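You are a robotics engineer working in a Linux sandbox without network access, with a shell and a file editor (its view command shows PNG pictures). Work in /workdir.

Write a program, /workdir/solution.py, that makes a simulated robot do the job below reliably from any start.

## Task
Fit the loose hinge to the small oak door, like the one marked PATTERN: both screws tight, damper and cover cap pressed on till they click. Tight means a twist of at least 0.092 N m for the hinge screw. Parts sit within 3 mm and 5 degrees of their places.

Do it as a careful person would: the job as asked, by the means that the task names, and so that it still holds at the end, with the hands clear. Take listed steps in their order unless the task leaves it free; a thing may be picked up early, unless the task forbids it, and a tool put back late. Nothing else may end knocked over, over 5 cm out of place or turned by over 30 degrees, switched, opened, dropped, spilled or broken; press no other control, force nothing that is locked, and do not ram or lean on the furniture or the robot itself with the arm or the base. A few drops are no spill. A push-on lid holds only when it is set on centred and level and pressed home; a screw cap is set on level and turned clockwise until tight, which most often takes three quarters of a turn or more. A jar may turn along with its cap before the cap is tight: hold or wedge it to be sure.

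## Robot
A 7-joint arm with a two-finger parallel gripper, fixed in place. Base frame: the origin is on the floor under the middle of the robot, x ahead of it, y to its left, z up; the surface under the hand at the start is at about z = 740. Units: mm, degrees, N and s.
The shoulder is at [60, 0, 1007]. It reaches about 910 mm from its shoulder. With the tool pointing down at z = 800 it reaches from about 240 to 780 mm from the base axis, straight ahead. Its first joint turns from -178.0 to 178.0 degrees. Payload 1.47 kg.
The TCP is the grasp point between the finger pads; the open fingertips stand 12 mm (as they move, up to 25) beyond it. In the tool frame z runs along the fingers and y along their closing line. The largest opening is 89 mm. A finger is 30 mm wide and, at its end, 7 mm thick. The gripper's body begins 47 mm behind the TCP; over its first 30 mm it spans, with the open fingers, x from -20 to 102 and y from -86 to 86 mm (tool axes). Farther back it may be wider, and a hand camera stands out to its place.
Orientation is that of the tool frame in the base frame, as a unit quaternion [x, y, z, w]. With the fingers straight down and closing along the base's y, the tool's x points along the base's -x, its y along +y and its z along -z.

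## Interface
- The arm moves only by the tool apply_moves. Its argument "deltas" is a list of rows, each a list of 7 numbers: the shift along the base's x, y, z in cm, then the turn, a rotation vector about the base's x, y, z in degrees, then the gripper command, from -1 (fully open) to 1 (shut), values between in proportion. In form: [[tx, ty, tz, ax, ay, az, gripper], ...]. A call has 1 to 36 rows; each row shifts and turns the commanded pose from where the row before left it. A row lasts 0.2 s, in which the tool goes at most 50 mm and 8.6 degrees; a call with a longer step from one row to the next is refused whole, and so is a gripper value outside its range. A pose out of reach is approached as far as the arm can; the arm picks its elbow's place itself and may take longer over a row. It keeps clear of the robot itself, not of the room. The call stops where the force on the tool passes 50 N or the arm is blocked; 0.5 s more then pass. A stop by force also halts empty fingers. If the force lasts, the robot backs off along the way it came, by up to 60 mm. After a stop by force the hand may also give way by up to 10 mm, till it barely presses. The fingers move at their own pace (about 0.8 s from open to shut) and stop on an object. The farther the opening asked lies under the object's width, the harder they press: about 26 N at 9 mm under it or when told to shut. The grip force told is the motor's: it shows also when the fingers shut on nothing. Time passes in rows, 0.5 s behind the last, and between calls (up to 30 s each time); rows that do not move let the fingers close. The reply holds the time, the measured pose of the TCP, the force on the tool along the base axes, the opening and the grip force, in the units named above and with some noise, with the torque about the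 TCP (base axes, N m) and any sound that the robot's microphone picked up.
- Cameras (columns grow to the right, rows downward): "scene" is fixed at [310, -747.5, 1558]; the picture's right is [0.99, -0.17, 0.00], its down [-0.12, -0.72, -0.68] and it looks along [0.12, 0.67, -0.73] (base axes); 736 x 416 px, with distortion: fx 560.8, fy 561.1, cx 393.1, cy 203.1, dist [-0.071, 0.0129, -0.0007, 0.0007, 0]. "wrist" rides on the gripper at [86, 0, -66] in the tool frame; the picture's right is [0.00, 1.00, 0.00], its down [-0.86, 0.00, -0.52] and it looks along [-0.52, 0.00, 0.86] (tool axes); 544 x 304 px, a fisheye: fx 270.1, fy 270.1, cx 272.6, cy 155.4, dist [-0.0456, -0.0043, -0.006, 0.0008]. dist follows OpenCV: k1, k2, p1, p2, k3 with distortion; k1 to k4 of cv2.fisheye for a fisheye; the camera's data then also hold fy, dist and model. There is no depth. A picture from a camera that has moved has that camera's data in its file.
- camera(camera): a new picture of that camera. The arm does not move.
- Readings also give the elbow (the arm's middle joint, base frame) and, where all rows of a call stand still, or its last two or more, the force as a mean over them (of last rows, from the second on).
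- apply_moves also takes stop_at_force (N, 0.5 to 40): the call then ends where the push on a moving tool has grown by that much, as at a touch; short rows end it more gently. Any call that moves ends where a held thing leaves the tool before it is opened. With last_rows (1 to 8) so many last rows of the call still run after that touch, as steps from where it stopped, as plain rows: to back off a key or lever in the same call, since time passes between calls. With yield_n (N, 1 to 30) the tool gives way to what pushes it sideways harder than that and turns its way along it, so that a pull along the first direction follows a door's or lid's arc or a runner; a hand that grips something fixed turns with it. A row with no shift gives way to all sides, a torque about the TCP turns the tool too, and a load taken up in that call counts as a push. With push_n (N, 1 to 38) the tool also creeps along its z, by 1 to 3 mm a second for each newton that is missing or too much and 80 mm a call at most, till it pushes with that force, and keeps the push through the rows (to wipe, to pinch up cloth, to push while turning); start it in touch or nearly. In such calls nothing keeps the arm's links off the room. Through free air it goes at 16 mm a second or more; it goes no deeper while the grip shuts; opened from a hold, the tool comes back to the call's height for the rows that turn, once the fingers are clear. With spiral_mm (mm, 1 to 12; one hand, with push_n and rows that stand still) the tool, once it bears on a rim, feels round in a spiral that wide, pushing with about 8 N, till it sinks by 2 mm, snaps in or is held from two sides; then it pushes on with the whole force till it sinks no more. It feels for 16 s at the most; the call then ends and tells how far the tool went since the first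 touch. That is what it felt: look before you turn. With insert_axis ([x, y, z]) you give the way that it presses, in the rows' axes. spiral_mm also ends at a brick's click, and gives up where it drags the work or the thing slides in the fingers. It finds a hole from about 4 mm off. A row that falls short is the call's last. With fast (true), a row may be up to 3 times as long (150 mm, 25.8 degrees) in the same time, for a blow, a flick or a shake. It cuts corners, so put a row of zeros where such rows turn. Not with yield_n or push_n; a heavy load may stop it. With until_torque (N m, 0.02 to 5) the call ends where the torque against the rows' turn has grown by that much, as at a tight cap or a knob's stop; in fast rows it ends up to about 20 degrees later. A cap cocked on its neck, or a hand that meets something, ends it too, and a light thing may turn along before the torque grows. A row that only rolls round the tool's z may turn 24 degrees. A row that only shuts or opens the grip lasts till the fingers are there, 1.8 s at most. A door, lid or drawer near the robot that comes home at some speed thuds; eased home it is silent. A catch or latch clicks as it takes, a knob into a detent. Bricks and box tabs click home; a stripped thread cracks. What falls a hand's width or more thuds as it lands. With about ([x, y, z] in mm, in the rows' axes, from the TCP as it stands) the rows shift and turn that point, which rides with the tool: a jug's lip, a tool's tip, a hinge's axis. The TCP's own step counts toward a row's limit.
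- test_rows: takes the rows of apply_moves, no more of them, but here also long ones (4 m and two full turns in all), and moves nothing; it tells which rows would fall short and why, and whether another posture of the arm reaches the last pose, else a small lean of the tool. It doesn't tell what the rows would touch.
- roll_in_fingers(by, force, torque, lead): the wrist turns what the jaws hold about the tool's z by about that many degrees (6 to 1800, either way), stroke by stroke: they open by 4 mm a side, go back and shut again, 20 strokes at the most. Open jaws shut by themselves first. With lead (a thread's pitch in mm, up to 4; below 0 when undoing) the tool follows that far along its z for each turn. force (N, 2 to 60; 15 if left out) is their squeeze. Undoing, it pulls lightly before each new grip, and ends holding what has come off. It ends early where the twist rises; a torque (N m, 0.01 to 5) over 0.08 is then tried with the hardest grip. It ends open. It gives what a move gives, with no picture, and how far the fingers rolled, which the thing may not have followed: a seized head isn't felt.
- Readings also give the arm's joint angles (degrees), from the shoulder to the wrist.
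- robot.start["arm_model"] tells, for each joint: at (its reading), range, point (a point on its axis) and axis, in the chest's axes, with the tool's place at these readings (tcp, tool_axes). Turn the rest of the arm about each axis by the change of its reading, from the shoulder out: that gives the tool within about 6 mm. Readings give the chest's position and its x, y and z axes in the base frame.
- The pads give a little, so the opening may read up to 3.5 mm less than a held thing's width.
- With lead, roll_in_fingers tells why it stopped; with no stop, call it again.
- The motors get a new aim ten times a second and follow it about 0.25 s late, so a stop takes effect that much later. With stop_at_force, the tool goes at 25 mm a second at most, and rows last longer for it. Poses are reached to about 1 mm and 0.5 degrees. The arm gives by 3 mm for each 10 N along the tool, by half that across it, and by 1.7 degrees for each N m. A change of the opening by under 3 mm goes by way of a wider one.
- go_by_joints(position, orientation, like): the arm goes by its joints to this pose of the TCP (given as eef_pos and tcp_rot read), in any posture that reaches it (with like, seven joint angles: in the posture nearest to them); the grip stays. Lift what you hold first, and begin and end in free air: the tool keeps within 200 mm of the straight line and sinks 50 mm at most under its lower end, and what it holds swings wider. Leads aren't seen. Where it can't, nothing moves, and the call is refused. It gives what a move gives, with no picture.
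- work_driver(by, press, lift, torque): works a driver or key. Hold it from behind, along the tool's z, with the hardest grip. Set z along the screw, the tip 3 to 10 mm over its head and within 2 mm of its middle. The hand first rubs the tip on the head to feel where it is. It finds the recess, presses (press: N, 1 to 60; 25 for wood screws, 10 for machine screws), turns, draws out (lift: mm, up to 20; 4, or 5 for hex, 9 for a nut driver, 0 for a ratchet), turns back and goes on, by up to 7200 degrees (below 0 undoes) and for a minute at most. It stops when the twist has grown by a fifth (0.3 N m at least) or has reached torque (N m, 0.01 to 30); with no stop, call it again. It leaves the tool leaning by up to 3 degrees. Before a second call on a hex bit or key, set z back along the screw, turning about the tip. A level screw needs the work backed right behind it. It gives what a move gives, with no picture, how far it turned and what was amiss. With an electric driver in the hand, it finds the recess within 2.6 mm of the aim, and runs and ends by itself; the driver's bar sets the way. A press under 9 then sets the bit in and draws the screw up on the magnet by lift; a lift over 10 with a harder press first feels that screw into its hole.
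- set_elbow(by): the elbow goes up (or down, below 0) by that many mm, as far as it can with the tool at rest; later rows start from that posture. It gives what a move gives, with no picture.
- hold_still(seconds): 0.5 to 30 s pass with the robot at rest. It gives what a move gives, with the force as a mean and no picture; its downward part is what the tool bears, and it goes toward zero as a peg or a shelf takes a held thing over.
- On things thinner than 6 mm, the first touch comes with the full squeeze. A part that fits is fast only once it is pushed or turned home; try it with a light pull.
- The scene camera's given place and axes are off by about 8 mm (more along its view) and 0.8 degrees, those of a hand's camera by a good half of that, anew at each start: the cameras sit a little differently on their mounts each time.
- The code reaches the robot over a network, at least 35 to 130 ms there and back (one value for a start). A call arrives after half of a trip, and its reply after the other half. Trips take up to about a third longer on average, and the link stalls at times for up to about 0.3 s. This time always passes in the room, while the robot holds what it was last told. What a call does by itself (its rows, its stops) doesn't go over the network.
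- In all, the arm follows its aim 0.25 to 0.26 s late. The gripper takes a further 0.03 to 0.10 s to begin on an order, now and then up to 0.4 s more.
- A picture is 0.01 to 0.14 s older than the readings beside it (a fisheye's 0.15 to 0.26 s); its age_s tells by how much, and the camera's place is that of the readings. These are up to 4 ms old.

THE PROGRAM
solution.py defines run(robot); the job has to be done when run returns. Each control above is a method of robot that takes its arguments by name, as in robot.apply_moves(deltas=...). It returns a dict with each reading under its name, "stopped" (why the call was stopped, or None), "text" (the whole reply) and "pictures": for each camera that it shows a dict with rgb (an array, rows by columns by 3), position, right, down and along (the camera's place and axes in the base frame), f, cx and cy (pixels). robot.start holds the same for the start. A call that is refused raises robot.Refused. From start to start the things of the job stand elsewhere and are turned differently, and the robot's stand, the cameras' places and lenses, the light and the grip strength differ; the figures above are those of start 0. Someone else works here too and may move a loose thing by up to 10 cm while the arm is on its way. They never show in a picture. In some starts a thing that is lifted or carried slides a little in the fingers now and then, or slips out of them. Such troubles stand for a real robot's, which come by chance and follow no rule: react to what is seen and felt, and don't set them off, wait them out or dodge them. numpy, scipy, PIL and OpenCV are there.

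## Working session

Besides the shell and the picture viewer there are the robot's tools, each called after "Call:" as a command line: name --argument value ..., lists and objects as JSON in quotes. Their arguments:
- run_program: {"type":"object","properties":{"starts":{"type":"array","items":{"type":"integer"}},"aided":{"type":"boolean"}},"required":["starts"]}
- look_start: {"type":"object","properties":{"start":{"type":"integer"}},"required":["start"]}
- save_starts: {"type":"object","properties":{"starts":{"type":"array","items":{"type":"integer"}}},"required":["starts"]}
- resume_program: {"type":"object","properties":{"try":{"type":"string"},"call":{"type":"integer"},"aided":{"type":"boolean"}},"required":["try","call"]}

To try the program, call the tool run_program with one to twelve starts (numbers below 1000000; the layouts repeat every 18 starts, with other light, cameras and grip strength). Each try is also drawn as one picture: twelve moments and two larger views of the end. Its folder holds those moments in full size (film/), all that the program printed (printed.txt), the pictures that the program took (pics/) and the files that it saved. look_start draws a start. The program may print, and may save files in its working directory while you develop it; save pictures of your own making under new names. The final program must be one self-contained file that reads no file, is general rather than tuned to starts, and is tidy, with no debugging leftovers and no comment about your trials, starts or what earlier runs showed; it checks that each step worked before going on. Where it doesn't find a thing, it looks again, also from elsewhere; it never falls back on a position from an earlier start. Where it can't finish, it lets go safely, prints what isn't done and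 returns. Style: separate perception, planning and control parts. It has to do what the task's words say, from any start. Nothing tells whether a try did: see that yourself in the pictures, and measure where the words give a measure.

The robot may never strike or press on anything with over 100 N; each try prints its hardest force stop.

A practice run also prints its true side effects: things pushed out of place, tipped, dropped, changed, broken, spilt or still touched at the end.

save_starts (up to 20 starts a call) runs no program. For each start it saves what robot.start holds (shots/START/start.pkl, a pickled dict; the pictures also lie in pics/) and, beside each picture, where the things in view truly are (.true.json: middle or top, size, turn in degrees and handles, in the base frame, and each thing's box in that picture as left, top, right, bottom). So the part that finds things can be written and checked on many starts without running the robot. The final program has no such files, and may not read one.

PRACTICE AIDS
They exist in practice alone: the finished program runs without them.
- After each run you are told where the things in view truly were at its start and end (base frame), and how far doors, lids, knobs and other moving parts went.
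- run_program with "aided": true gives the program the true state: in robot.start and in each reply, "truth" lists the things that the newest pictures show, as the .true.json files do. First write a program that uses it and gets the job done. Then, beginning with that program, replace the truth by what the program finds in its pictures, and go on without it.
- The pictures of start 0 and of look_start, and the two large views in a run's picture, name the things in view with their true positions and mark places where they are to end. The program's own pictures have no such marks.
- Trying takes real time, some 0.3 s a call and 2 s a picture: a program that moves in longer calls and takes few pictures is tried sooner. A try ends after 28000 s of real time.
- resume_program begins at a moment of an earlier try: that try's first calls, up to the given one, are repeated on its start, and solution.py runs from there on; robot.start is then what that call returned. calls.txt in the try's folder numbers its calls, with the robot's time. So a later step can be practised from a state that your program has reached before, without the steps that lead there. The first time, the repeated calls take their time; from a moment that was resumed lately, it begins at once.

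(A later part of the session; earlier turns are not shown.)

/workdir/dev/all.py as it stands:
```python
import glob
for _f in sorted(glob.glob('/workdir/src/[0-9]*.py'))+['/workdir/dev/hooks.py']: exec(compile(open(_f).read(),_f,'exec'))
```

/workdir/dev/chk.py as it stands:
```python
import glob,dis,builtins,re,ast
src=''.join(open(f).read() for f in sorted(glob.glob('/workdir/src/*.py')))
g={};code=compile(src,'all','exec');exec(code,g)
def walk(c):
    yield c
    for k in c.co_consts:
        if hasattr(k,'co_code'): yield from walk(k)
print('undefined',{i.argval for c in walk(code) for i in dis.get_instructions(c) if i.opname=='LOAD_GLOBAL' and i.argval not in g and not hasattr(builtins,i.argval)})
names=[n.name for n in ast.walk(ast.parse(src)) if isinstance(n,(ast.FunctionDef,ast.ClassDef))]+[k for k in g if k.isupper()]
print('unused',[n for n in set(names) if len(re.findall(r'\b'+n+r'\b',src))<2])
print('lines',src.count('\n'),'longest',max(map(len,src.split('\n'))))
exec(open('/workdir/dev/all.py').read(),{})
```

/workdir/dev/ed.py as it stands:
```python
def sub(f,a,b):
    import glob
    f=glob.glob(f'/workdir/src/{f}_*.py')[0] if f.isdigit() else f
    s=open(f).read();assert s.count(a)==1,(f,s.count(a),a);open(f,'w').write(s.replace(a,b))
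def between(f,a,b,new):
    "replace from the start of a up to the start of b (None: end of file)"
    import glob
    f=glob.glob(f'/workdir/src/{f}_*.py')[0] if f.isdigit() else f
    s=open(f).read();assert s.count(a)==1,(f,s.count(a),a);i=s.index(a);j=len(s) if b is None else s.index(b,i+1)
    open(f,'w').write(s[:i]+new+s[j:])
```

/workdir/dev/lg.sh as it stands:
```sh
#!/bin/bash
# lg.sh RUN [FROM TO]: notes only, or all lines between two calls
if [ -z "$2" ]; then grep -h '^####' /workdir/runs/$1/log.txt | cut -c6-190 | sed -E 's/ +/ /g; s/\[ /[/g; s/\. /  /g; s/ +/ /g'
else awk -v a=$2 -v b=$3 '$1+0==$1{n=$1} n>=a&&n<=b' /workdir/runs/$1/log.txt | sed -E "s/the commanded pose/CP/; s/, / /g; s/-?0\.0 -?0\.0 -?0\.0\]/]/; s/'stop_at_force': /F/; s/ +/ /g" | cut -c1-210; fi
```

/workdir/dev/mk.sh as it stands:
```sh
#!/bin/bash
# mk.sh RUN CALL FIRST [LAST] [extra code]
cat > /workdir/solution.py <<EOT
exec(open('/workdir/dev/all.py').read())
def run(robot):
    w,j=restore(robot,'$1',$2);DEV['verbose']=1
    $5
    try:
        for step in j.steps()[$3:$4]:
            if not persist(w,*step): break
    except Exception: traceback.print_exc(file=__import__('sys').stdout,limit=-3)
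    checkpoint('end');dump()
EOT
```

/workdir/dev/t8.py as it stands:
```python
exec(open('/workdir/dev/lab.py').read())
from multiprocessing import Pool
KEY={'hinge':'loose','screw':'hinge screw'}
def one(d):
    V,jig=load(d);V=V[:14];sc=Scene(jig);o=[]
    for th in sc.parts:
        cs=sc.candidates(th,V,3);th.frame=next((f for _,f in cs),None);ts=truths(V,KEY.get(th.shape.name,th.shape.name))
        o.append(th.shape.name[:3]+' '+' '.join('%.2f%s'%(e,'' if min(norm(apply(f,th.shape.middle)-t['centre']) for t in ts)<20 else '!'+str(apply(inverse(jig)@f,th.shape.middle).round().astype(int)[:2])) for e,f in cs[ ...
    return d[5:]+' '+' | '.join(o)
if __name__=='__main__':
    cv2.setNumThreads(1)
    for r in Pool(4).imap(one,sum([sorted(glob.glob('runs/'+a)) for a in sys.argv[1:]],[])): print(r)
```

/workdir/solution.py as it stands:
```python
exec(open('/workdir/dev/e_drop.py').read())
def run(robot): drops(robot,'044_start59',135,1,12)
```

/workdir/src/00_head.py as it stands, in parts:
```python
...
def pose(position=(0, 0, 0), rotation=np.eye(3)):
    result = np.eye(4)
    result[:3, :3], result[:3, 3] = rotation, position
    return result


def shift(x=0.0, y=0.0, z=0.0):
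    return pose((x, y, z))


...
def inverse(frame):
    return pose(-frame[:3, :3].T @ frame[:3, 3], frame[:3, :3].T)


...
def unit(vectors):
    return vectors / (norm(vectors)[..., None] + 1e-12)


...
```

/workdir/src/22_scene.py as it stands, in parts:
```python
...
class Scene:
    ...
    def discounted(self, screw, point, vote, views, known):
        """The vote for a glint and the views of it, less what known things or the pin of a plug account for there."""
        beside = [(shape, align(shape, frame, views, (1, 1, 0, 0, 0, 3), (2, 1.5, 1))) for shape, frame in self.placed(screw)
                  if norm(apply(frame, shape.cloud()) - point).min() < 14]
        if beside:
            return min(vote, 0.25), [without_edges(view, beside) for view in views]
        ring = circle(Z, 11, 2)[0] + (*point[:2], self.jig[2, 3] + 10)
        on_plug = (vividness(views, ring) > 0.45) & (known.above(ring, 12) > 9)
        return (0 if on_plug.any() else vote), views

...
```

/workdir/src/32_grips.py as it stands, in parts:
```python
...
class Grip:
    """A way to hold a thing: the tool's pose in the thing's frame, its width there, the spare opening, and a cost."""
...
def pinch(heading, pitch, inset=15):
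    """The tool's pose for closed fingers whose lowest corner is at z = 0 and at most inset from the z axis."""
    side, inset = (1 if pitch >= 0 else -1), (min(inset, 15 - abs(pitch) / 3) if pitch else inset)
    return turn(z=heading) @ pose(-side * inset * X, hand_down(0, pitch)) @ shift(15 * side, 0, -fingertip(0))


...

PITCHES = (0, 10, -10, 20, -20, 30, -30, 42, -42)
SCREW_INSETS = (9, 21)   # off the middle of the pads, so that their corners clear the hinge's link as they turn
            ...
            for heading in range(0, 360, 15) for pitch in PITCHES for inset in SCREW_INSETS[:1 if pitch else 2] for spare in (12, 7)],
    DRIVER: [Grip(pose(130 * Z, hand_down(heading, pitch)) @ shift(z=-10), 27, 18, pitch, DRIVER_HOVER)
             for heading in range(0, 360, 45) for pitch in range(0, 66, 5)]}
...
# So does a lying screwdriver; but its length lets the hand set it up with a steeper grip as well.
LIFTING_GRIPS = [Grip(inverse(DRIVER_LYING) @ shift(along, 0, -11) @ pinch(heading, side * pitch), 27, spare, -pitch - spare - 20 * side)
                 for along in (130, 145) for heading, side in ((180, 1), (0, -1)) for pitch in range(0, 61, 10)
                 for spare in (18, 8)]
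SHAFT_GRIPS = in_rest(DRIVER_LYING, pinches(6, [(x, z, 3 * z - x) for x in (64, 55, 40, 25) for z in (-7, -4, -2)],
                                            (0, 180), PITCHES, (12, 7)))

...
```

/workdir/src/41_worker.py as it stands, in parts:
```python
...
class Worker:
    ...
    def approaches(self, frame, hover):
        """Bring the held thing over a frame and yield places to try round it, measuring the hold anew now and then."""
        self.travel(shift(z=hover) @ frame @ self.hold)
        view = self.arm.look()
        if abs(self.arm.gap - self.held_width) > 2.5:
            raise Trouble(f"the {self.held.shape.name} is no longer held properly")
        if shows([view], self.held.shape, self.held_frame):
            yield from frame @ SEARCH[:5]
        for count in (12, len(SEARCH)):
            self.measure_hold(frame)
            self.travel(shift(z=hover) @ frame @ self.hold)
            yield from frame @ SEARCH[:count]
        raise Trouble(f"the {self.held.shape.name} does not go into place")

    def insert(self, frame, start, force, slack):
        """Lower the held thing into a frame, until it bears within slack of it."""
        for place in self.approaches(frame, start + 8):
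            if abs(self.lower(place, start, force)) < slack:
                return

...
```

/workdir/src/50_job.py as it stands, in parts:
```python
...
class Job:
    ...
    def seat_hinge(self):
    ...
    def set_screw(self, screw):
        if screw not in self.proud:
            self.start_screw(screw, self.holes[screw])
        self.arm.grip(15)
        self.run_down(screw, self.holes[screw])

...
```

```bash
cd /workdir && sed -i 's/known.above(ring, 12) > 9/known.above(ring, 30) > 9/' src/22_scene.py && time python3 dev/t31.py '044_start[67]4' '038_start[45][26]' | head -20; time python3 dev/t8.py '044_start5*' '044_start6[0-356]' '043_*'
```

```text
49 90
1.1 1.19 1.19 038_start42 200 [ -43. -233.    4.] 0.0
1.1 1.19 1.19 038_start42 146 [ -43. -233.    4.] 0.0
0.6 1.48 1.31 038_start56 544 [-139.  157.    8.] -1.0
1.6 1.52 1.52 038_start56 141 [111. -93.   4.] 0.0
0.6 1.53 1.38 038_start56 581 [-140.  157.    8.] -1.0
1.5 1.54 1.32 038_start56 459 [-140.  158.    8.] -1.0
0.7 1.55 1.49 038_start56 567 [-139.  157.    8.] -1.0
2.0 1.56 1.39 038_start56 505 [-141.  158.    8.] -1.0
1.6 1.56 1.45 038_start56 362 [-142.  165.    8.] -1.0
0.6 1.58 1.49 038_start56 615 [-139.  157.    8.] -1.0
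2.2 1.64 1.64 044_start74 231 [-140. -171.    4.] 0.0
2.0 1.56 1.39 038_start56 505 [-141.  158.    8.] -1.0
2.0 1.86 1.86 044_start64 92 [-160.   19.    8.] 1.0
2.0 1.63 1.63 044_start74 207 [ 122. -106.    4.] 0.0
224.5 0.99 1.28 044_start64 3661 [  47. -242.    4.] 0.0
238.5 0.79 1.33 044_start64 3531 [  34. -258.    8.] -1.0
203.2 0.77 1.28 044_start64 4608 [  42. -221.    8.] 1.0
203.2 0.77 1.08 044_start64 3981 [  42. -221.    8.] -1.0
200.2 0.76 1.13 044_start64 4345 [  34. -219.    4.] 0.0
044_start55 hin 1.12 | dam 1.61 | cov 1.39 | scr 1.98 1.61 | scr 1.61 0.51![ 465 -165]
044_start57 hin 1.77 | dam 1.31 | cov 1.53 | scr 1.86 1.57 | scr 1.57 0.58![ 459 -112]
044_start58 hin 1.89 | dam 1.44 | cov 1.28 | scr 2.31 2.28 | scr 2.28 0.60![  24 -276]
044_start59 hin 1.71 | dam 1.33 | cov 1.71 | scr 0.89 0.89 | scr 0.89 0.60
044_start60 hin 1.97 | dam 1.45 | cov 1.55 | scr 1.54 | scr 0.45![-225  156]
044_start61 hin 1.68 | dam 1.11 | cov 1.15 | scr 1.79 1.51 | scr 1.51 0.79![-48 263]
044_start62 hin 1.30 | dam 1.40 | cov 1.34 | scr 1.99 1.46 | scr 1.46 0.84
044_start63 hin 1.60 | dam 1.53 | cov 1.75 | scr 1.85 1.48 | scr 1.48 0.76
044_start65 hin 1.35 | dam 1.52 | cov 1.35 | scr 2.13 1.90 | scr 1.90
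044_start66 hin 1.34 | dam 1.34 | cov 1.40 | scr 1.38 1.06 | scr 1.06 0.53![-101  157]
043_start43 hin 1.63 | dam 1.12 | cov 1.20 | scr 1.78 1.51 | scr 1.51
043_start44 hin 1.37 | dam 1.34 | cov 1.33 | scr 1.62 1.43 | scr 1.43 0.93
043_start45 hin 1.68 | dam 1.47 | cov 1.54 | scr 1.93 1.39 | scr 1.39
043_start46 hin 1.51 | dam 1.49 | cov 1.39 | scr 1.47 1.19 | scr 1.19
043_start47 hin 1.15 | dam 1.43 | cov 1.56 | scr 1.35 1.05 | scr 1.05 0.69
043_start48 hin 1.42 | dam 1.37 | cov 1.39 | scr 1.46 1.19 | scr 1.19
043_start49 hin 0.61![ 72 -67] | dam 1.53 | cov 1.44 | scr 1.77 1.65 | scr 1.65 0.88![ 49 386]
043_start50 hin 1.15 | dam 1.16 | cov 1.71 | scr 1.79 1.71 | scr 1.71
043_start51 hin 1.31 | dam 1.40 | cov 1.07 | scr 1.64 1.46 | scr 1.46
043_start52 hin 1.78 | dam 1.40 | cov 1.49 | scr 1.89 1.88 | scr 1.88
043_start53 hin 1.71 | dam 1.25 | cov 1.47 | scr 1.03 0.97 | scr 0.97 0.80![297 349]
043_start54 hin 1.66 | dam 1.41 | cov 1.49 | scr 2.11 1.90 | scr 1.90
real	1m26.533s
user	2m15.308s
sys	0m1.577s

real	4m17.650s
user	8m26.055s
sys	0m0.700s
```

```bash
cd /workdir && cat dev/sq.sh; dev/sq.sh 044_start57 | sed -n '/tighten/,$p' | cut -c1-330 | head -70
```

```text
#!/bin/bash
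/workdir/dev/lg.sh $1 | grep -E "proud|lower|hold |tight$|While|finger" | awk '{printf "%s ", ($1=="While")?"\n!":($2=="tight")?"T":($2=="finger")?"F"$4"/"$6:($2=="proud")?"P"$3:($2=="hold")?"H":(($3=="cover")?$5:$4)}'; echo
```

```bash
cd /workdir && dev/lg.sh 044_start57 | sed -n '/== tighten/,$p' | awk '$2=="lower"{printf "%s ",$4;next}{print "\n"$0}' | grep -v '^$' | cut -c1-420 | head -70
```

```text
[280] == tighten the screws clock 574.2 real 568
[291] examine screwdriver at [36 -130 93.] 1.66 [21.8 -0.8 -0.1] mid [34.7 -130.2 93 ] true [34.7 -130.2 93.2] yaw 0 tilt 1
[291] grip screwdriver (array([0 , 7.1, 137.1, -90 , -45 , 0 ]), 27, 18, 45)
[297] shows screwdriver True 0.81 mid [34.7 -130.2 93 ] true [34.7 -130.2 93.2] yaw 0 tilt 1
[305] shows screwdriver True 0.51 mid [4.9 23.1 134.6] true [4.8 22.8 135.2] yaw 57 tilt 0
3.2 2.1 2.0 4.7 8.7 5.9 5.9 
[331] tight
[335] shows screwdriver True 0.37 mid [5.6 -23 135.3] true [5.7 -23.2 130.2] yaw 55 tilt 0
9.7 9.7 9.9 9.6 9.8 
[349] hold screwdriver change [0.5 -7.7 -6.1 -0 0 -3 ] mid [6.9 93.3 135.8] true [3.8 92.8 136.2] yaw 55 tilt 0
-0.7 -1.8 3.0 2.6 2.6 6.9 6.9 9.8 6.9 8.0 7.8 7.6 7.7 7.9 7.7 7.7 7.7 
[412] hold screwdriver change [-0.5 -0.6 -11.2 -0 0 0 ] mid [5.4 92.6 130.3] true [-0.2 93.8 131.2] yaw 55 tilt 4
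-3.8 -3.9 -3.8 -3.7 -3.9 -3.7 -3.8 -3.9 -3.7 -3.9 -3.7 -3.6 -1.0 3.4 3.5 3.7 3.8 3.8 4.2 4.2 4.3 9.3 7.3 7.1 7.7 7.6 7.5 7.5 7.5 7.6 7.5 7.5 
While trying to tighten the screws: the screwdriver does not go into place.
[536] examine screwdriver at [-238 194 12.] 1.58 [113.6 89 -180 ] mid [-243.7 201.5 13.6] true [-244.2 202.8 13.2] yaw 24 tilt 90
[536] grip screwdriver None
[536] grip screwdriver (array([-17.8, 0 , 151.2, -0 , -50 , -0 ]), 27, 18, -38)
[541] shows screwdriver True 0.41 mid [-243.7 201.5 13.6] true [-244.2 202.8 13.2] yaw 24 tilt 90
[548] shows screwdriver True 0.72 mid [34.3 -129.7 160 ] true [35.7 -133.2 159.2] yaw 0 tilt 4
54.9 54.8 54.8 54.8 54.9 
[565] hold screwdriver change [-9.1 0.5 -1.3 -0 3 -0 ] mid [4.6 95.9 141 ] true [7.8 87.8 141.2] yaw 0 tilt 4
52.4 52.5 52.4 52.5 52.4 52.5 52.6 52.7 52.7 52.5 52.6 52.3 
[607] hold screwdriver change [-2.3 0.5 0.7 -0 1 -0 ] mid [6.3 92.1 143.7] true [8.8 82.8 144.2] yaw 0 tilt 7
52.8 52.9 53.0 52.9 52.9 52.9 52.8 52.7 53.2 52.8 52.8 53.0 53.0 52.6 52.9 52.8 53.0 53.1 52.9 53.1 52.9 53.1 53.1 53.0 52.8 
While trying to tighten the screws: the screwdriver does not go into place.
[689] shows screwdriver True 0.86 mid [35.5 -131 161.3] true [37.7 -140.2 161.2] yaw 0 tilt 8
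52.9 53.0 52.8 53.2 52.9 
[706] hold screwdriver change [0.6 0.5 0.5 0 0 -0 ] mid [6 91.9 141.7] true [7.8 83.8 141.2] yaw 0 tilt 7
56.2 56.4 56.5 56.4 56.4 56.4 56.3 56.6 56.4 56.5 56.3 56.4 
[748] hold screwdriver change [0.2 0 -2.9 0 0 0 ] mid [6.1 92.3 139.2] true [7.8 83.8 139.2] yaw 0 tilt 7
53.4 53.2 53.8 53.3 55.7 55.8 56.0 56.0 55.8 56.0 55.9 55.6 55.9 55.8 55.8 55.7 55.8 55.7 56.0 56.0 55.8 55.7 55.9 55.8 55.9 
While trying to tighten the screws: the screwdriver does not go into place.
[831] shows screwdriver True 0.82 mid [35.3 -129.7 160.6] true [36.7 -138.2 158.2] yaw 0 tilt 7
55.8 55.9 55.7 56.0 55.6 
[848] hold screwdriver change [1 0.5 -6.4 0 0 -0 ] mid [7.3 92.3 135.7] true [7.8 84.8 136.2] yaw 0 tilt 6
56.0 56.0 56.3 56.3 56.1 56.0 56.1 56.1 56.2 56.0 56.2 55.7 
[890] hold screwdriver change [-0.2 -0.5 -5.8 0 0 -0 ] mid [6.6 90.8 137.5] true [7.8 84.8 138.2] yaw 0 tilt 5
53.2 53.4 53.3 53.0 53.3 53.2 53.3 53.2 53.1 53.4 53.2 53.4 53.5 53.3 53.4 53.2 53.3 53.3 53.4 53.3 53.3 53.2 53.5 53.2 52.9 
While trying to tighten the screws: the screwdriver does not go into place.
[984] examine screwdriver at [-288 171 19.] 1.65 [104.6 89.5 -180 ] mid [-289.4 169.8 13.9] true [-289.2 169.9 13.2] yaw 15 tilt 90
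[984] grip screwdriver None
[984] grip screwdriver (array([-17.8, 0 , 151.2, -0 , -50 , -0 ]), 27, 18, -38)
[988] shows screwdriver True 0.74 mid [-289.4 169.8 13.9] true [-289.2 169.9 13.2] yaw 15 tilt 90
[995] shows screwdriver True 0.67 mid [35.4 -130.3 160.2] true [35.7 -131.2 160.2] yaw 0 tilt 1
0.5 
[1010] examine screwdriver at [35 -131 93.] 1.67 [20.7 1.3 0.5] mid [37 -130.1 93 ] true [37.7 -130.2 93.2] yaw 0 tilt 1
[1010] grip screwdriver (array([0 , 7.1, 137.1, -90 , -45 , 0 ]), 27, 18, 45)
[1016] shows screwdriver True 0.77 mid [37 -130.1 93 ] true [37.7 -130.2 93.2] yaw 0 tilt 1
[1025] shows screwdriver True 0.42 mid [6.2 -23.8 134.7] true [6.7 -24.2 135.2] yaw 57 tilt 1
3.1 2.8 4.0 4.9 3.5 3.9 
[1049] tight
[1049] == put the screwdriver back clock 1907.0 real 1474
[1052] shows screwdriver True 0.62 mid [35.2 -131 161.3] true [34.7 -130.2 158.2] yaw 1 tilt 0
3.3 
[1068] examine screwdriver at [36 -130 96.] 1.66 [22.5 1.4 0.6] mid [37.1 -130 93 ] true [37.7 -130.2 93.2] yaw 1 tilt 1
[1069] == measure the fixed hinge clock 1935.4 real 1491
[1078] examine hinge at [-36 -0 36.] 1.92 [1 -0 0.3] mid [-35.2 -0.8 36.4] true [-36.3 -1.2 36.2] yaw -89 tilt 0
[1079] == press the damper on clock 1945.0 real 1499
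[1088] examine damper at [212 409 10.] 1.75 [-148.9 0 0 ] mid [212 408.8 10.2] true [212.8 408.7 10.2] yaw 121 tilt 0
[1088] grip damper (array([-1.2, 0 , 30.2, 180 , 10 , 0 ]), 24, 16, 10)
[1092] shows damper True 0.85 mid [212 408.8 10.2] true [212.8 408.7 10.2] yaw 121 tilt 0
[1098] shows damper True 0.69 mid [-21.1 -0.5 78.3] true [-21.3 -0.2 77.2] yaw -89 tilt 0
1.5 
[1110] shows damper True 0.87 mid [-22.6 -0.7 54.4] true [-22.3 -0.2 55.2] yaw -89 tilt 0
[1111] == press the cover cap on clock 1995.8 real 1528
[1122] examine cover cap at [-138 110 6.] 1.61 [137.5 0 0 ] mid [-137.9 108.9 6.2] true [-138.2 108.8 6.2] yaw 47 tilt 0
[1122] grip cover cap (array([0., 0., 27., 180., 0., 0.]), 24, 16, 0)
[1128] shows cover cap True 0.72 mid [-137.9 108.9 6.2] true [-138.2 108.8 6.2] yaw 47 tilt 0
[1135] shows cover cap True 0.48 mid [-69.6 -1.7 74.4] true [-69.3 -2.2 73.2] yaw -89 tilt 0
cap 
```

```bash
cd /workdir && for r in $(ls runs | grep -E '^0(3[0-9]|4[0-9])_'); do [ -f runs/$r/log.txt ] && echo "$r $(dev/lg.sh $r | grep 'grip screwdriver (' | sed -E 's/.*, (-?[0-9]+)\)$/\1/' | tr '\n' ' ') holds $(dev/lg.sh $r | grep -c 'hold screwdriver') lowers $(dev/lg.sh $r | grep -c 'lower screwdriver')"; done | awk '$2!="holds"'; cat dev/t25.py
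```

```text
032_start1 20 -88 20  holds 0 lowers 10
032_start13 10 -38  holds 0 lowers 4
032_start14 15  holds 0 lowers 3
032_start15 30  holds 0 lowers 4
032_start16 0  holds 0 lowers 5
032_start17 0  holds 0 lowers 5
032_start2 0  holds 0 lowers 3
032_start20 0  holds 0 lowers 4
032_start3 45  holds 0 lowers 18
032_start4 20  holds 0 lowers 5
032_start5 10  holds 0 lowers 4
033_start1 20  holds 0 lowers 13
033_start3 45  holds 0 lowers 16
033_start5 10  holds 1 lowers 18
035_start22 20  holds 0 lowers 14
035_start24 0  holds 0 lowers 12
035_start29 5  holds 1 lowers 16
037_start29 30 5  holds 0 lowers 6
038_start31 10 40  holds 0 lowers 15
038_start32 15  holds 1 lowers 18
038_start33 30  holds 0 lowers 13
038_start34 0  holds 0 lowers 13
038_start35 0 0 0 0 0 0 0 0 0 0  holds 19 lowers 409
038_start36 10 -98  holds 0 lowers 10
038_start37 20  holds 2 lowers 30
038_start39 45  holds 0 lowers 12
038_start40 20  holds 0 lowers 12
038_start41 10 -98 -38  holds 1 lowers 19
038_start42 0  holds 0 lowers 13
043_start43 0  holds 1 lowers 15
043_start44 20  holds 0 lowers 14
043_start45 5 30  holds 0 lowers 11
043_start46 0 -98 30  holds 1 lowers 24
043_start47 5  holds 2 lowers 29
043_start48 0  holds 0 lowers 11
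043_start49 10  holds 0 lowers 13
043_start50 15  holds 0 lowers 15
043_start51 30 35  holds 0 lowers 11
043_start52 0  holds 0 lowers 13
043_start53 0  holds 0 lowers 12
043_start54 10 -38 -22 -98 -98  holds 2 lowers 31
044_start55 20  holds 0 lowers 16
044_start57 45 -38 -38 45  holds 8 lowers 195
044_start58 20  holds 0 lowers 11
044_start59 10  holds 0 lowers 12
044_start60 0  holds 0 lowers 14
044_start61 0 0 0  holds 0 lowers 13
044_start62 20  holds 0 lowers 15
044_start63 5  holds 0 lowers 14
044_start65 5  holds 0 lowers 15
044_start66 0  holds 0 lowers 12
044_start74 0  holds 1 lowers 14
import sys; sys.path.insert(0,'/workdir/dev')
from lab import *
import re
def cases(pat):
    out=[]
    for run in sorted(glob.glob('/workdir/runs/'+pat)):
        if not os.path.exists(run+'/pics.pkl'): continue
        L=open(run+'/log.txt').read().split('\n');idx=[i for i,l in enumerate(L) if 'hold screwdriver' in l and 'true' in l]
        if not idx: continue
        V,jig=load(run)
        for i in idx[:8]:
            l=L[i];c=int(l.split('[')[1].split(']')[0]);v=[v for v in V if v.p['call']<=c][-1]
            z=eval(re.search(r'-> (\[.*?\])',L[i-1])[1])[2];descent=v.tool[2,3]-jig[2,3]-z
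            t=[t for t in v.truth if 'driver' in t['name']][0]
            out.append(dict(name=run[-11:]+' %d'%c,v=v,hold=v.p['hold'],descent=descent,floor=jig[2,3]+(30.4 if t['centre'][2]-jig[2,3]-87-descent>15 else 0),t=t))
    return out
if __name__=='__main__':
    C=cases('0[34][2348]_*');pickle.dump([{**c,'v':(c['v'].p,c['v'].camera.mount,c['v'].camera.tint)} for c in C],open('/workdir/dev/holds.pkl','wb'));ims=[]
    for c in C:
        v=c['v'];fr=v.tool@inverse(fit_hold(DRIVER,c['hold'],v,c['descent'],c['floor']));e=apply(fr,DRIVER.middle)-c['t']['centre']
        print(c['name'],'grip %.0f'%rotvec(inverse(c['hold'])[:3,:3]@rot((0,0,-bearing(c['hold'][:3,1])*-1-90))@rot((0,180,0)))[1],'err %.1f'%norm(e),'tilt %.1f'%angle_between(fr[:3,2],Z),c['t']['tilt'],end=' | ')
        if norm(e)>2.2: ims+=[label(crop(v,apply(fr,(0,0,50)),45,300,gamma=.6),c['name']),crop(v,apply(fr,(0,0,50)),45,300,[(DRIVER,fr)],gamma=.6)]
    sheet(ims[:12],4)
```

```bash
cd /workdir && python3 - <<'E'
import sys; sys.path.insert(0,'dev')
from ed import *
sub('32','''PITCHES = (0,''','''def blind(slant):
    """The cost of a slant of the hand at which the screwdriver's handle hides its shaft from the camera."""
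    return 25 * (abs(slant - 48) < 11)


PITCHES = (0,''')
sub('32','27, 18, pitch, DRIVER_HOVER)','27, 18, pitch + blind(pitch), DRIVER_HOVER)')
between('32','LIFTING_GRIPS = [','SHAFT_GRIPS =','''LIFTING_GRIPS = [Grip(inverse(DRIVER_LYING) @ shift(along, 0, -11) @ pinch(heading, side * pitch), 27, spare,
                      blind(side * (90 - pitch)) - pitch - spare - 20 * side)
                 for along in (130, 145) for heading, side in ((180, 1), (0, -1)) for pitch in range(0, 61, 10)
                 for spare in (18, 8)]
''')
sub('41','''            yield from frame @ SEARCH[:count]
''','''            yield from frame @ SEARCH[:count]
            along_pads, farthest = unit(np.cross(self.arm.aim[:3, 1], Z)), self.held.shape.size / 14
            yield from (pose(side * way * along_pads) @ frame for way in np.arange(3, farthest, 1.5) for side in (1, -1))
''')
sub('50','''        if screw not in self.proud:
            self.start_screw''','''        if not self.proud:
            self.seat_hinge()   # until a screw holds it, any mishap may have shifted it
        if screw not in self.proud:
            self.start_screw''')
E
python3 dev/chk.py; dev/mk.sh 044_start57 280 3 5
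```

```text
undefined set()
unused []
lines 1866 longest 134
```

Call:
resume_program --try "044_start57" --call 280 --aided true

```text
start 57: the program ran to its end; ended at 3193 s after 1589 calls; force stops 0; side effects: hinge driver on the floor; picture: runs/050_start57/film.png
truly, at the start (base frame, mm): loose cup hinge middle [435.0, 267.0, 751.0], turned -104.0 degrees; hinge screw middle [642.0, 261.0, 748.0], turned -17.0 degrees; hinge screw middle [723.0, 194.0, 748.0], turned -67.0 degrees; clip-on damper middle [266.0, 617.0, 750.0], turned -149.0 degrees; hinge cover cap middle [566.0, 266.0, 746.0], turned 137.0 degrees
truly, at the end (base frame, mm): loose cup hinge middle [675.0, 368.0, 776.0], turned 1.0 degrees; hinge screw middle [651.0, 411.0, 768.0], turned 55.0 degrees; hinge screw middle [699.0, 411.0, 768.0], turned -126.0 degrees; hinge cover cap middle [566.0, 266.0, 746.0], turned 137.0 degrees; yellow plug middle [891.0, 412.0, 746.0], turned -86.0 degrees; red plug middle [950.0, 413.0, 746.0], turned -45.0 degrees; red link lead middle [1062.0, 355.0, 743.0]
9.3 -325.1   13.2] yaw -150 tilt 90
[1295] examine screwdriver at [-380. -324.   15.] 0.53 [116.4  65.2   0. ] mid [-315.9 -322.5  187.9] true [-379.3 -325.1   13.2] yaw -150 tilt 90
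[1304] examine screwdriver at [-333. -397.   21.] 0.82 [-53.2  75.8   0. ] mid [-375.4 -322.4   24.2] true [-379.3 -325.1   13.2] yaw -150 tilt 90
[1334] cands screwdriver 1.14 [-380. -325.   14.] 1.06 [-382. -326.   12.] 0.89 [-349. -412.   12.] 0.74 [-360. -314.   41.]
[1343] examine screwdriver at [-380. -325.   14.] 0.53 [115.1  65.5   0. ] mid [-317.5 -322.5  188.8] true [-379.3 -325.1   13.2] yaw -150 tilt 90
[1352] examine screwdriver at [-382. -326.   12.] 0.47 [120.7  66.8   0. ] mid [-311.2 -329.6  184.7] true [-379.3 -325.1   13.2] yaw -150 tilt 90
[1361] examine screwdriver at [-349. -412.   12.] 1.24 [-56.3  80.7   0. ] mid [-375.2 -322.1   27.7] true [-379.3 -325.1   13.2] yaw -150 tilt 90
[1361] grip screwdriver None
[1361] grip screwdriver None
[1361] grip screwdriver (array([-24.1,  12.6,  16.2, 180. , -48. , 156. ]), 6, 12, 44)
[1365] shows screwdriver True 0.43 mid [-375.2 -322.1   27.7] true [-379.3 -325.1   13.2] yaw -150 tilt 90
While trying to put the screwdriver back: the fingers did not get hold of the screwdriver.
[1381] examine screwdriver at [-375. -322.   28.] none 
[1393] cands screwdriver
[1423] cands screwdriver
[1453] cands screwdriver
While trying to put the screwdriver back: the screwdriver was not found.
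[1464] examine screwdriver at [-375. -322.   28.] none 
[1476] cands screwdriver
[1506] cands screwdriver
[1536] cands screwdriver
While trying to put the screwdriver back: the screwdriver was not found.
[1547] examine screwdriver at [-375. -322.   28.] none 
[1559] cands screwdriver
[1589] cands screwdriver
[1619] cands screwdriver
While trying to put the screwdriver back: the screwdriver was not found.
[1630] examine screwdriver at [-375. -322.   28.] none 
[1642] cands screwdriver
[1672] cands screwdriver
[1702] cands screwdriver
While trying to put the screwdriver back: the screwdriver was not found.
[1713] examine screwdriver at [-375. -322.   28.] none 
[1725] cands screwdriver
[1755] cands screwdriver
[1785] cands screwdriver
While trying to put the screwdriver back: the screwdriver was not found.
[1796] examine screwdriver at [-375. -322.   28.] none 
[1808] cands screwdriver
[1838] cands screwdriver
[1868] cands screwdriver
While trying to put the screwdriver back: the screwdriver was not found.
[1869] == end clock 3192.9 real 2358
```

```bash
cd /workdir; dev/lg.sh 050_start57 | awk '$2=="lower"{printf "%s ",$4;next}{print "\n"$0}' | grep -v '^$' | cut -c1-300 | head -64
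```

```text
[280] == tighten the screws clock 574.2 real 253
[291] examine screwdriver at [36 -130 93.] 1.65 [20.7 -0.9 -0.2] mid [34.7 -130 93 ] true [34.7 -130.2 93.2] yaw 0 tilt 1
[291] grip screwdriver (array([0 , 7.1, 137.1, -90 , -45 , 0 ]), 27, 18, 70)
[297] shows screwdriver True 0.76 mid [34.7 -130 93 ] true [34.7 -130.2 93.2] yaw 0 tilt 1
[305] shows screwdriver True 0.46 mid [7.3 23.1 134.9] true [7.8 22.8 135.2] yaw 59 tilt 0
3.3 2.3 1.8 1.6 7.9 7.5 5.1 7.5 6.4 
[339] hold screwdriver change [0.5 -4.6 -6.1 0 -0 -2 ] mid [7.4 90.9 135.3] true [5.8 90.8 136.2] yaw 58 tilt 1
2.7 2.7 2.8 3.3 5.3 4.6 
[365] tight
[369] shows screwdriver True 0.85 mid [4.9 -24.3 135 ] true [3.7 -24.2 131.2] yaw 55 tilt 0
8.4 8.3 8.1 8.3 9.0 
[386] hold screwdriver change [0 -1.3 -8.8 0 -0 -1 ] mid [6.3 93.1 133.6] true [5.8 92.8 134.2] yaw 55 tilt 1
3.3 2.6 6.1 4.9 4.4 4.2 3.6 10.7 10.5 10.6 10.6 10.6 10.6 10.6 10.6 10.4 10.5 10.6 10.4 10.7 10.5 10.5 10.1 10.2 10.2 10.1 10.1 10.0 10.1 9.8 9.7 9.9 
[472] hold screwdriver change [-0.4 7.1 -9.4 0 0 3 ] mid [5.2 91.7 133.2] true [-1.2 92.8 133.2] yaw 57 tilt 7
-2.8 -2.6 -2.7 -2.7 -2.8 -2.7 -2.6 -2.7 -2.5 -2.6 -2.5 -2.7 -2.7 -2.9 -2.7 -2.6 -2.8 -2.8 -2.7 -2.7 -2.7 -2.6 -2.7 -2.6 -2.6 -2.6 -2.6 -2.8 -2.7 -2.7 -1.0 2.6 2.8 3.0 3.0 3.1 3.4 7.2 5.4 7.0 5.4 8.0 7.5 6.0 7.2 5.1 
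While trying to tighten the screws: the screwdriver does not go into place.
[630] shows screwdriver True 0.45 mid [34.2 -129.3 160.8] true [34.7 -128.2 151.2] yaw 0 tilt 2
9.6 
[646] examine screwdriver at [35 -130 103.] 1.66 [21.7 -0.8 -1.6] mid [34.2 -128.7 93 ] true [34.7 -128.2 93.2] yaw -1 tilt 2
[646] grip screwdriver (array([0 , 6.4, 137.7, -90 , -40 , 0 ]), 27, 18, 65)
[652] shows screwdriver True 1.02 mid [34.2 -128.7 93 ] true [34.7 -128.2 93.2] yaw -1 tilt 2
[661] shows screwdriver True 0.79 mid [4.8 -24.4 133.6] true [4.7 -24.2 134.2] yaw 55 tilt 0
1.0 
[665] tight
[665] == put the screwdriver back clock 1470.5 real 839
[680] examine screwdriver at [-263 147 14.] 1.66 [106.4 89.4 -180 ] mid [-263.5 146.7 14.1] true [-263.2 147.9 13.2] yaw 17 tilt 90
[680] grip screwdriver (array([-17.8, 0 , 136.2, -0 , -50 , -0 ]), 27, 18, -38)
[684] shows screwdriver True 0.74 mid [-263.5 146.7 14.1] true [-263.2 147.9 13.2] yaw 17 tilt 90
While trying to put the screwdriver back: it slipped out of the fingers.
[704] examine screwdriver at [36 -129 65.] none true [-210.3 -211.2 13.2] yaw -137 tilt 90
[718] cands screwdriver 1.42 [-211 -211 14.] 1.37 [-211 -211 14.] 1.06 [-208 -209 17.] 0.76 [-205 -207 36.]
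[729] examine screwdriver at [-211 -211 14.] 1.57 [133.1 89.2 -180 ] mid [-210.2 -211.2 13.6] true [-210.3 -211.2 13.2] yaw -137 tilt 90
[729] grip screwdriver None
[729] grip screwdriver (array([-21.6, 0 , 57.4, 180 , -48 , 180 ]), 6, 12, -43)
[733] shows screwdriver True 0.81 mid [-210.2 -211.2 13.6] true [-210.3 -211.2 13.2] yaw -137 tilt 90
[739] shows screwdriver True 0.53 mid [-261.3 43.9 83.7] true [-261.2 43.9 81.2] yaw -48 tilt 96
-3.9 
[753] examine screwdriver at [-261 45 10.] 1.59 [-136.7 89.2 180 ] mid [-259.2 45.6 14.1] true [-259.2 44.8 13.2] yaw -47 tilt 90
[753] grip screwdriver (array([-18.2, -0 , 134.5, 180 , 60 , -0 ]), 27, 18, -68)
[758] shows screwdriver True 1.04 mid [-259.2 45.6 14.1] true [-259.2 44.8 13.2] yaw -47 tilt 90
While trying to put the screwdriver back: it slipped out of the fingers.
[776] examine screwdriver at [-180 -40 5.] 1.59 [-152.7 89.6 180 ] mid [-221.1 -1.4 14 ] true [-221.3 -2.2 13.2] yaw -63 tilt 90
[776] grip screwdriver (array([-18.2, -0 , 149.5, 180 , 60 , -0 ]), 27, 18, -68)
[780] shows screwdriver True 1.15 mid [-221.1 -1.4 14 ] true [-221.3 -2.2 13.2] yaw -63 tilt 90
While trying to put the screwdriver back: it slipped out of the fingers.
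[800] examine screwdriver at [-63 -99 5.] none true [-379.3 -325.1 13.2] yaw -150 tilt 90
[812] cands screwdriver 0.79 [-245 -164 132.] 0.77 [-250 -182 119.] 0.77 [-215 -55 186.] 0.69 [-205 -125 191.]
[821] examine screwdriver at [-245 -164 132.] none true [-379.3 -325.1 13.2] yaw -150 tilt 90
[830] examine screwdriver at [-250 -182 119.] none true [-379.3 -325.1 13.2] yaw -150 tilt 90
[860] cands screwdriver 0.94 [-320 -284 89.] 0.73 [-304 -250 94.] 0.70 [-382 -328 2.] 0.68 [-275 -239 148.]
[871] examine screwdriver at [-320 -284 89.] 1.32 [-59.6 89.6 0 ] mid [-378.6 -325.7 14 ] true [-379.3 -325.1 13.2] yaw -150 tilt 90
[871] grip screwdriver None
[871] grip screwdriver None
[871] grip screwdriver None
While trying to put the screwdriver back: the screwdriver cannot be gripped where it is.
[882] examine screwdriver at [-379 -326 14.] 0.48 [118.4 64.7 0 ] mid [-311.4 -329.4 183.9] true [-379.3 -325.1 13.2] yaw -150 tilt 90
[894] cands screwdriver 1.38 [-379 -326 14.] 0.56 [-347 -212 181.] 0.53 [-250 -179 196.] 0.46 [-370 -317 30.]
[903] examine screwdriver at [-379 -325 14.] 1.40 [120.1 89.6 -180 ] mid [-379.1 -325.5 13.7] true [-379.3 -325.1 13.2] yaw -150 tilt 90
[903] grip screwdriver None
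[903] grip screwdriver None
[903] grip screwdriver None
While trying to put the screwdriver back: the screwdriver cannot be gripped where it is.
[914] examine screwdriver at [-379 -326 14.] 0.53 [116.7 65 0 ] mid [-315.5 -322.9 188 ] true [-379.3 -325.1 13.2] yaw -150 tilt 90
[926] cands screwdriver 1.42 [-379 -326 14.] 0.61 [-348 -212 180.] 0.52 [-247 -182 200.] 0.50 [-373 -319 26.]
```

```bash
cd /workdir && dev/lg.sh 050_start57 661 672 | cut -c1-200;  dev/lg.sh 050_start57 684 694 | cut -c1-200; dev/lg.sh 050_start57 758 767 | cut -c1-200; dev/lg.sh 050_start57 780 790 | cut -c1-200
```

```text
662 1462.9 apply 1 [0.0 0.0 -2.7 ] {F6} -> [-1.8 -22.9 182.3] hd -12 F [1.1 -0.2 -0.2] Mz 0.03 gap 26.6 q [0 51 40 74 4 38 -59] 
663 1467.8 apply 27 [-0.2 0.5 -15.1 ] {F4} -> [-1.7 -22.3 173.1] hd -12 F [0.4 0.8 0.8] Mz -0.02 gap 26.6 q [0 52 40 75 4 37 -60] ['stopped in row 22: force r']
#### [663] lower screwdriver 1.0 [ 0.07 -0.41] 
664 1469.1 apply 25 [-5.3 8.3 -3.5 -0.0 0.0 -90.0] {'until_torque': 0.25} -> [-2.2 -22.0 171.9] hd -18 F [0.1 -0.8 0.2] Mz 0.01 gap 26.6 q [0 49 39 79 5 31 -55] ['stopped in row 4: the torque grew by 
665 1470.5 apply 4 [0.0 0.0 14.0 ] -> [-1.3 -22.1 186.1] hd -18 F [0.3 0.1 -1.3] Mz 0.01 gap 26.6 q [0 48 39 78 5 33 -54] 
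#### [665] tight
#### [665] == put the screwdriver back clock 1470.5 real 839
666 1475.2 apply 19 [-122.1 -246.5 -112.7 -63.6 61.4 -35.9] -> [-247.4 100.7 72.8] hd -73 F [-0.5 -0.2 -1.4] Mz -0.03 gap 26.6 q [13 66 9 41 -7 113 3] 
667 1479.5 apply 29 [0.3 -0.6 -79.8 0.0 -0.2 -0.1] {F4} -> [-248.7 100.3 29.0] hd -73 F [-1.7 1.0 1.5] Mz 0.0 gap 26.6 q [14 70 9 42 -7 109 3] ['stopped in row 19: force r']
668 1480.5 apply 1 [0.0 0.0 0.0 ] -> [-248.8 100.6 29.0] hd -73 F [-0.1 -0.18 0.06] Mz -0.01 gap 36.6 q [13 68 9 45 -7 107 3] 
669 1481.6 apply 3 [0.0 0.0 32.0 ] -> [-248.0 99.9 60.5] hd -73 F [0.0 0.5 -0.4] Mz 0.01 gap 36.6 q [13 66 9 43 -7 111 3] 
670 1482.7 apply 1 [0.0 0.0 25.0 ] -> [-247.0 99.4 86.7] hd -73 F [0.2 -0.6 0.1] Mz 0.0 gap 36.6 q [14 65 9 41 -7 114 3] 
671 1484.5 go_by 1 [0 0 0 0 0 0] -> [-272.1 81.3 171.7] hd -112 F [-0.9 0.3 -0.4] Mz 0.01 gap 36.6 q [15 23 0 94 -2 70 37] 
672 1485.8 apply 1 [0.0 0.0 0.0 ] -> [-271.7 81.2 171.6] hd -112 F [0.1 -0.03 0.08] Mz 0.01 gap 88.3 q [15 24 0 94 -2 70 37] 
685 1512.1 apply 8 [0.0 0.0 -29.0 ] {F6} -> [-249.2 99.2 34.8] hd -73 F [0.5 -0.3 -0.3] Mz 0.03 gap 45.0 q [17 70 1 40 -1 110 0] 
686 1514.8 apply 11 [-0.0 -0.2 -6.2 0.1 -0.0 -0.1] {F3} -> [-249.4 99.2 28.2] hd -73 F [1.5 0.3 0.7] Mz 0.02 gap 45.0 q [17 71 1 40 -1 110 0] 
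687 1516.0 apply 1 [0.0 0.0 0.0 ] -> [-249.1 99.8 29.1] hd -73 F [0.52 -0.41 1.57] Mz 0.0 gap 26.8 q [16 70 1 42 0 109 0] 
688 1517.1 apply 3 [0.0 0.0 12.0 ] -> [-250.1 99.9 39.4] hd -73 F [0.0 -0.4 -0.6] Mz 0.02 gap 26.8 q [16 68 1 42 0 110 0] 
689 1522.3 apply 23 [215.0 279.2 169.5 25.7 -86.4 14.5] -> [30.3 -115.0 208.0] hd -68 F [-0.4 -0.7 0.3] Mz 0.0 gap 0.0 q [34 55 -5 60 -14 15 22] ['heard: thud thud']
#### While trying to put the screwdriver back: it slipped out of the fingers.
690 1523.1 apply 3 [0.0 0.0 0.0 ] -> [30.1 -115.0 208.0] hd -68 F [-0.81 -0.07 0.57] Mz 0.01 gap 0.0 q [34 55 -5 60 -14 15 22] ['stopped in row 1: the held thing left the tool; CP is now the measured 
691 1524.0 apply 1 [0.0 0.0 0.0 ] -> [30.1 -115.0 207.9] hd -68 F [0.02 -0.24 0.04] Mz 0.03 gap 8.1 q [34 55 -5 60 -14 15 22] 
692 1525.0 apply 2 [0.0 0.0 15.0 ] -> [29.5 -115.8 222.5] hd -68 F [0.4 -0.1 -0.2] Mz 0.0 gap 8.1 q [34 54 -5 60 -13 17 21] 
693 1526.1 apply 2 [0.0 0.0 75.0 ] -> [28.7 -116.7 299.5] hd -68 F [-0.1 -0.5 -0.7] Mz -0.02 gap 8.1 q [33 52 -2 52 -12 27 18] 
694 1529.5 go_by 1 [0 0 0 0 0 0] -> [-3.6 4.3 297.5] hd 172 F [0.8 0.0 0.1] Mz -0.02 gap 8.1 q [44 48 -4 43 -28 77 143] 
759 1651.5 apply 8 [0.0 0.0 -29.0 ] {F6} -> [-225.3 78.2 34.2] hd -137 F [-0.3 -0.8 0.8] Mz -0.05 gap 44.7 q [31 32 -6 112 -47 37 112] 
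760 1654.3 apply 11 [-0.0 0.5 -5.8 ] {F3} -> [-224.0 78.5 28.1] hd -137 F [-1.3 0.1 1.6] Mz -0.01 gap 44.7 q [31 32 -6 112 -48 36 113] 
761 1655.4 apply 1 [0.0 0.0 0.0 ] -> [-223.8 78.5 29.5] hd -137 F [-0.89 -0.62 2.66] Mz 0.01 gap 26.8 q [31 32 -6 112 -48 37 113] 
762 1656.6 apply 3 [0.0 0.0 12.0 ] -> [-222.8 78.3 39.1] hd -137 F [0.1 0.1 -0.3] Mz -0.02 gap 26.8 q [31 31 -6 112 -47 38 112] 
763 1659.1 apply 21 [202.1 245.2 168.5 94.7 8.5 -50.9] -> [-149.5 -22.9 92.7] hd -165 F [0.0 -0.3 0.3] Mz 0.02 gap 0.0 q [18 42 7 83 -13 43 106] ['stopped in row 10: the held thing left the tool; CP i
#### While trying to put the screwdriver back: it slipped out of the fingers.
764 1660.3 apply 3 [0.0 0.0 0.0 ] -> [-147.9 -22.3 92.1] hd -165 F [-0.01 -0.07 0.29] Mz 0.01 gap 0.0 q [18 42 7 83 -13 43 106] 
765 1661.2 apply 1 [0.0 0.0 0.0 ] -> [-147.9 -22.3 92.1] hd -165 F [0.26 -0.03 0.04] Mz 0.01 gap 8.0 q [18 42 7 83 -13 43 106] 
766 1662.2 apply 2 [0.0 0.0 15.0 ] -> [-147.9 -22.5 107.7] hd -165 F [-0.1 -0.4 -0.7] Mz 0.0 gap 8.0 q [18 41 7 83 -13 45 106] 
767 1663.5 go_by 1 [0 0 0 0 0 0] -> [-244.7 -26.8 162.3] hd 169 F [-0.5 -0.2 0.5] Mz -0.03 gap 8.0 q [12 40 0 71 5 67 112] 
781 1691.4 apply 8 [0.0 0.0 -29.0 ] {F6} -> [-165.4 27.6 34.5] hd -153 F [1.4 0.3 -0.2] Mz -0.01 gap 45.3 q [33 48 -3 82 -34 57 115] 
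782 1694.1 apply 11 [0.1 -0.0 -5.9 ] {F3} -> [-166.0 27.5 28.6] hd -153 F [0.4 0.2 0.0] Mz 0.02 gap 45.3 q [33 48 -3 82 -34 57 115] 
783 1695.3 apply 1 [0.0 0.0 0.0 ] -> [-166.0 27.2 29.6] hd -153 F [-0.14 0.4 0.83] Mz 0.0 gap 26.6 q [33 48 -3 82 -34 57 115] 
784 1696.4 apply 3 [0.0 0.0 12.0 ] -> [-164.9 27.1 40.0] hd -153 F [-0.1 -0.2 -0.8] Mz -0.04 gap 26.6 q [33 47 -3 82 -34 58 114] 
785 1699.8 apply 17 [151.2 186.2 182.2 91.7 4.5 -41.3] -> [-48.9 -93.7 186.3] hd 174 F [1.6 0.4 0.2] Mz 0.03 gap 0.0 q [12 61 20 44 11 56 111] ['heard: thud thud' 'stopped in row 14: the held thing le
#### While trying to put the screwdriver back: it slipped out of the fingers.
786 1701.0 apply 3 [0.0 0.0 0.0 ] -> [-48.8 -93.5 185.9] hd 174 F [0.12 -0.1 -0.13] Mz -0.03 gap 0.0 q [12 61 20 44 11 56 111] 
787 1701.9 apply 1 [0.0 0.0 0.0 ] -> [-48.8 -93.5 186.0] hd 174 F [-0.3 0.05 0.03] Mz 0.01 gap 7.9 q [12 61 20 44 11 56 111] 
788 1702.9 apply 2 [0.0 0.0 15.0 ] -> [-48.6 -93.4 200.9] hd 174 F [0.0 -0.8 0.3] Mz 0.0 gap 7.9 q [13 60 20 42 11 58 111] 
789 1704.2 apply 2 [-21.5 -10.8 81.7 ] -> [-58.1 -71.0 281.4] hd 174 F [-0.2 -0.5 1.0] Mz 0.02 gap 7.9 q [11 51 20 46 12 63 114] 
790 1705.5 go_by 1 [0 0 0 0 0 0] -> [-135.6 -68.1 282.7] hd -151 F [0.2 -0.3 -0.8] Mz 0.01 gap 7.9 q [21 37 0 63 2 57 81] 
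```

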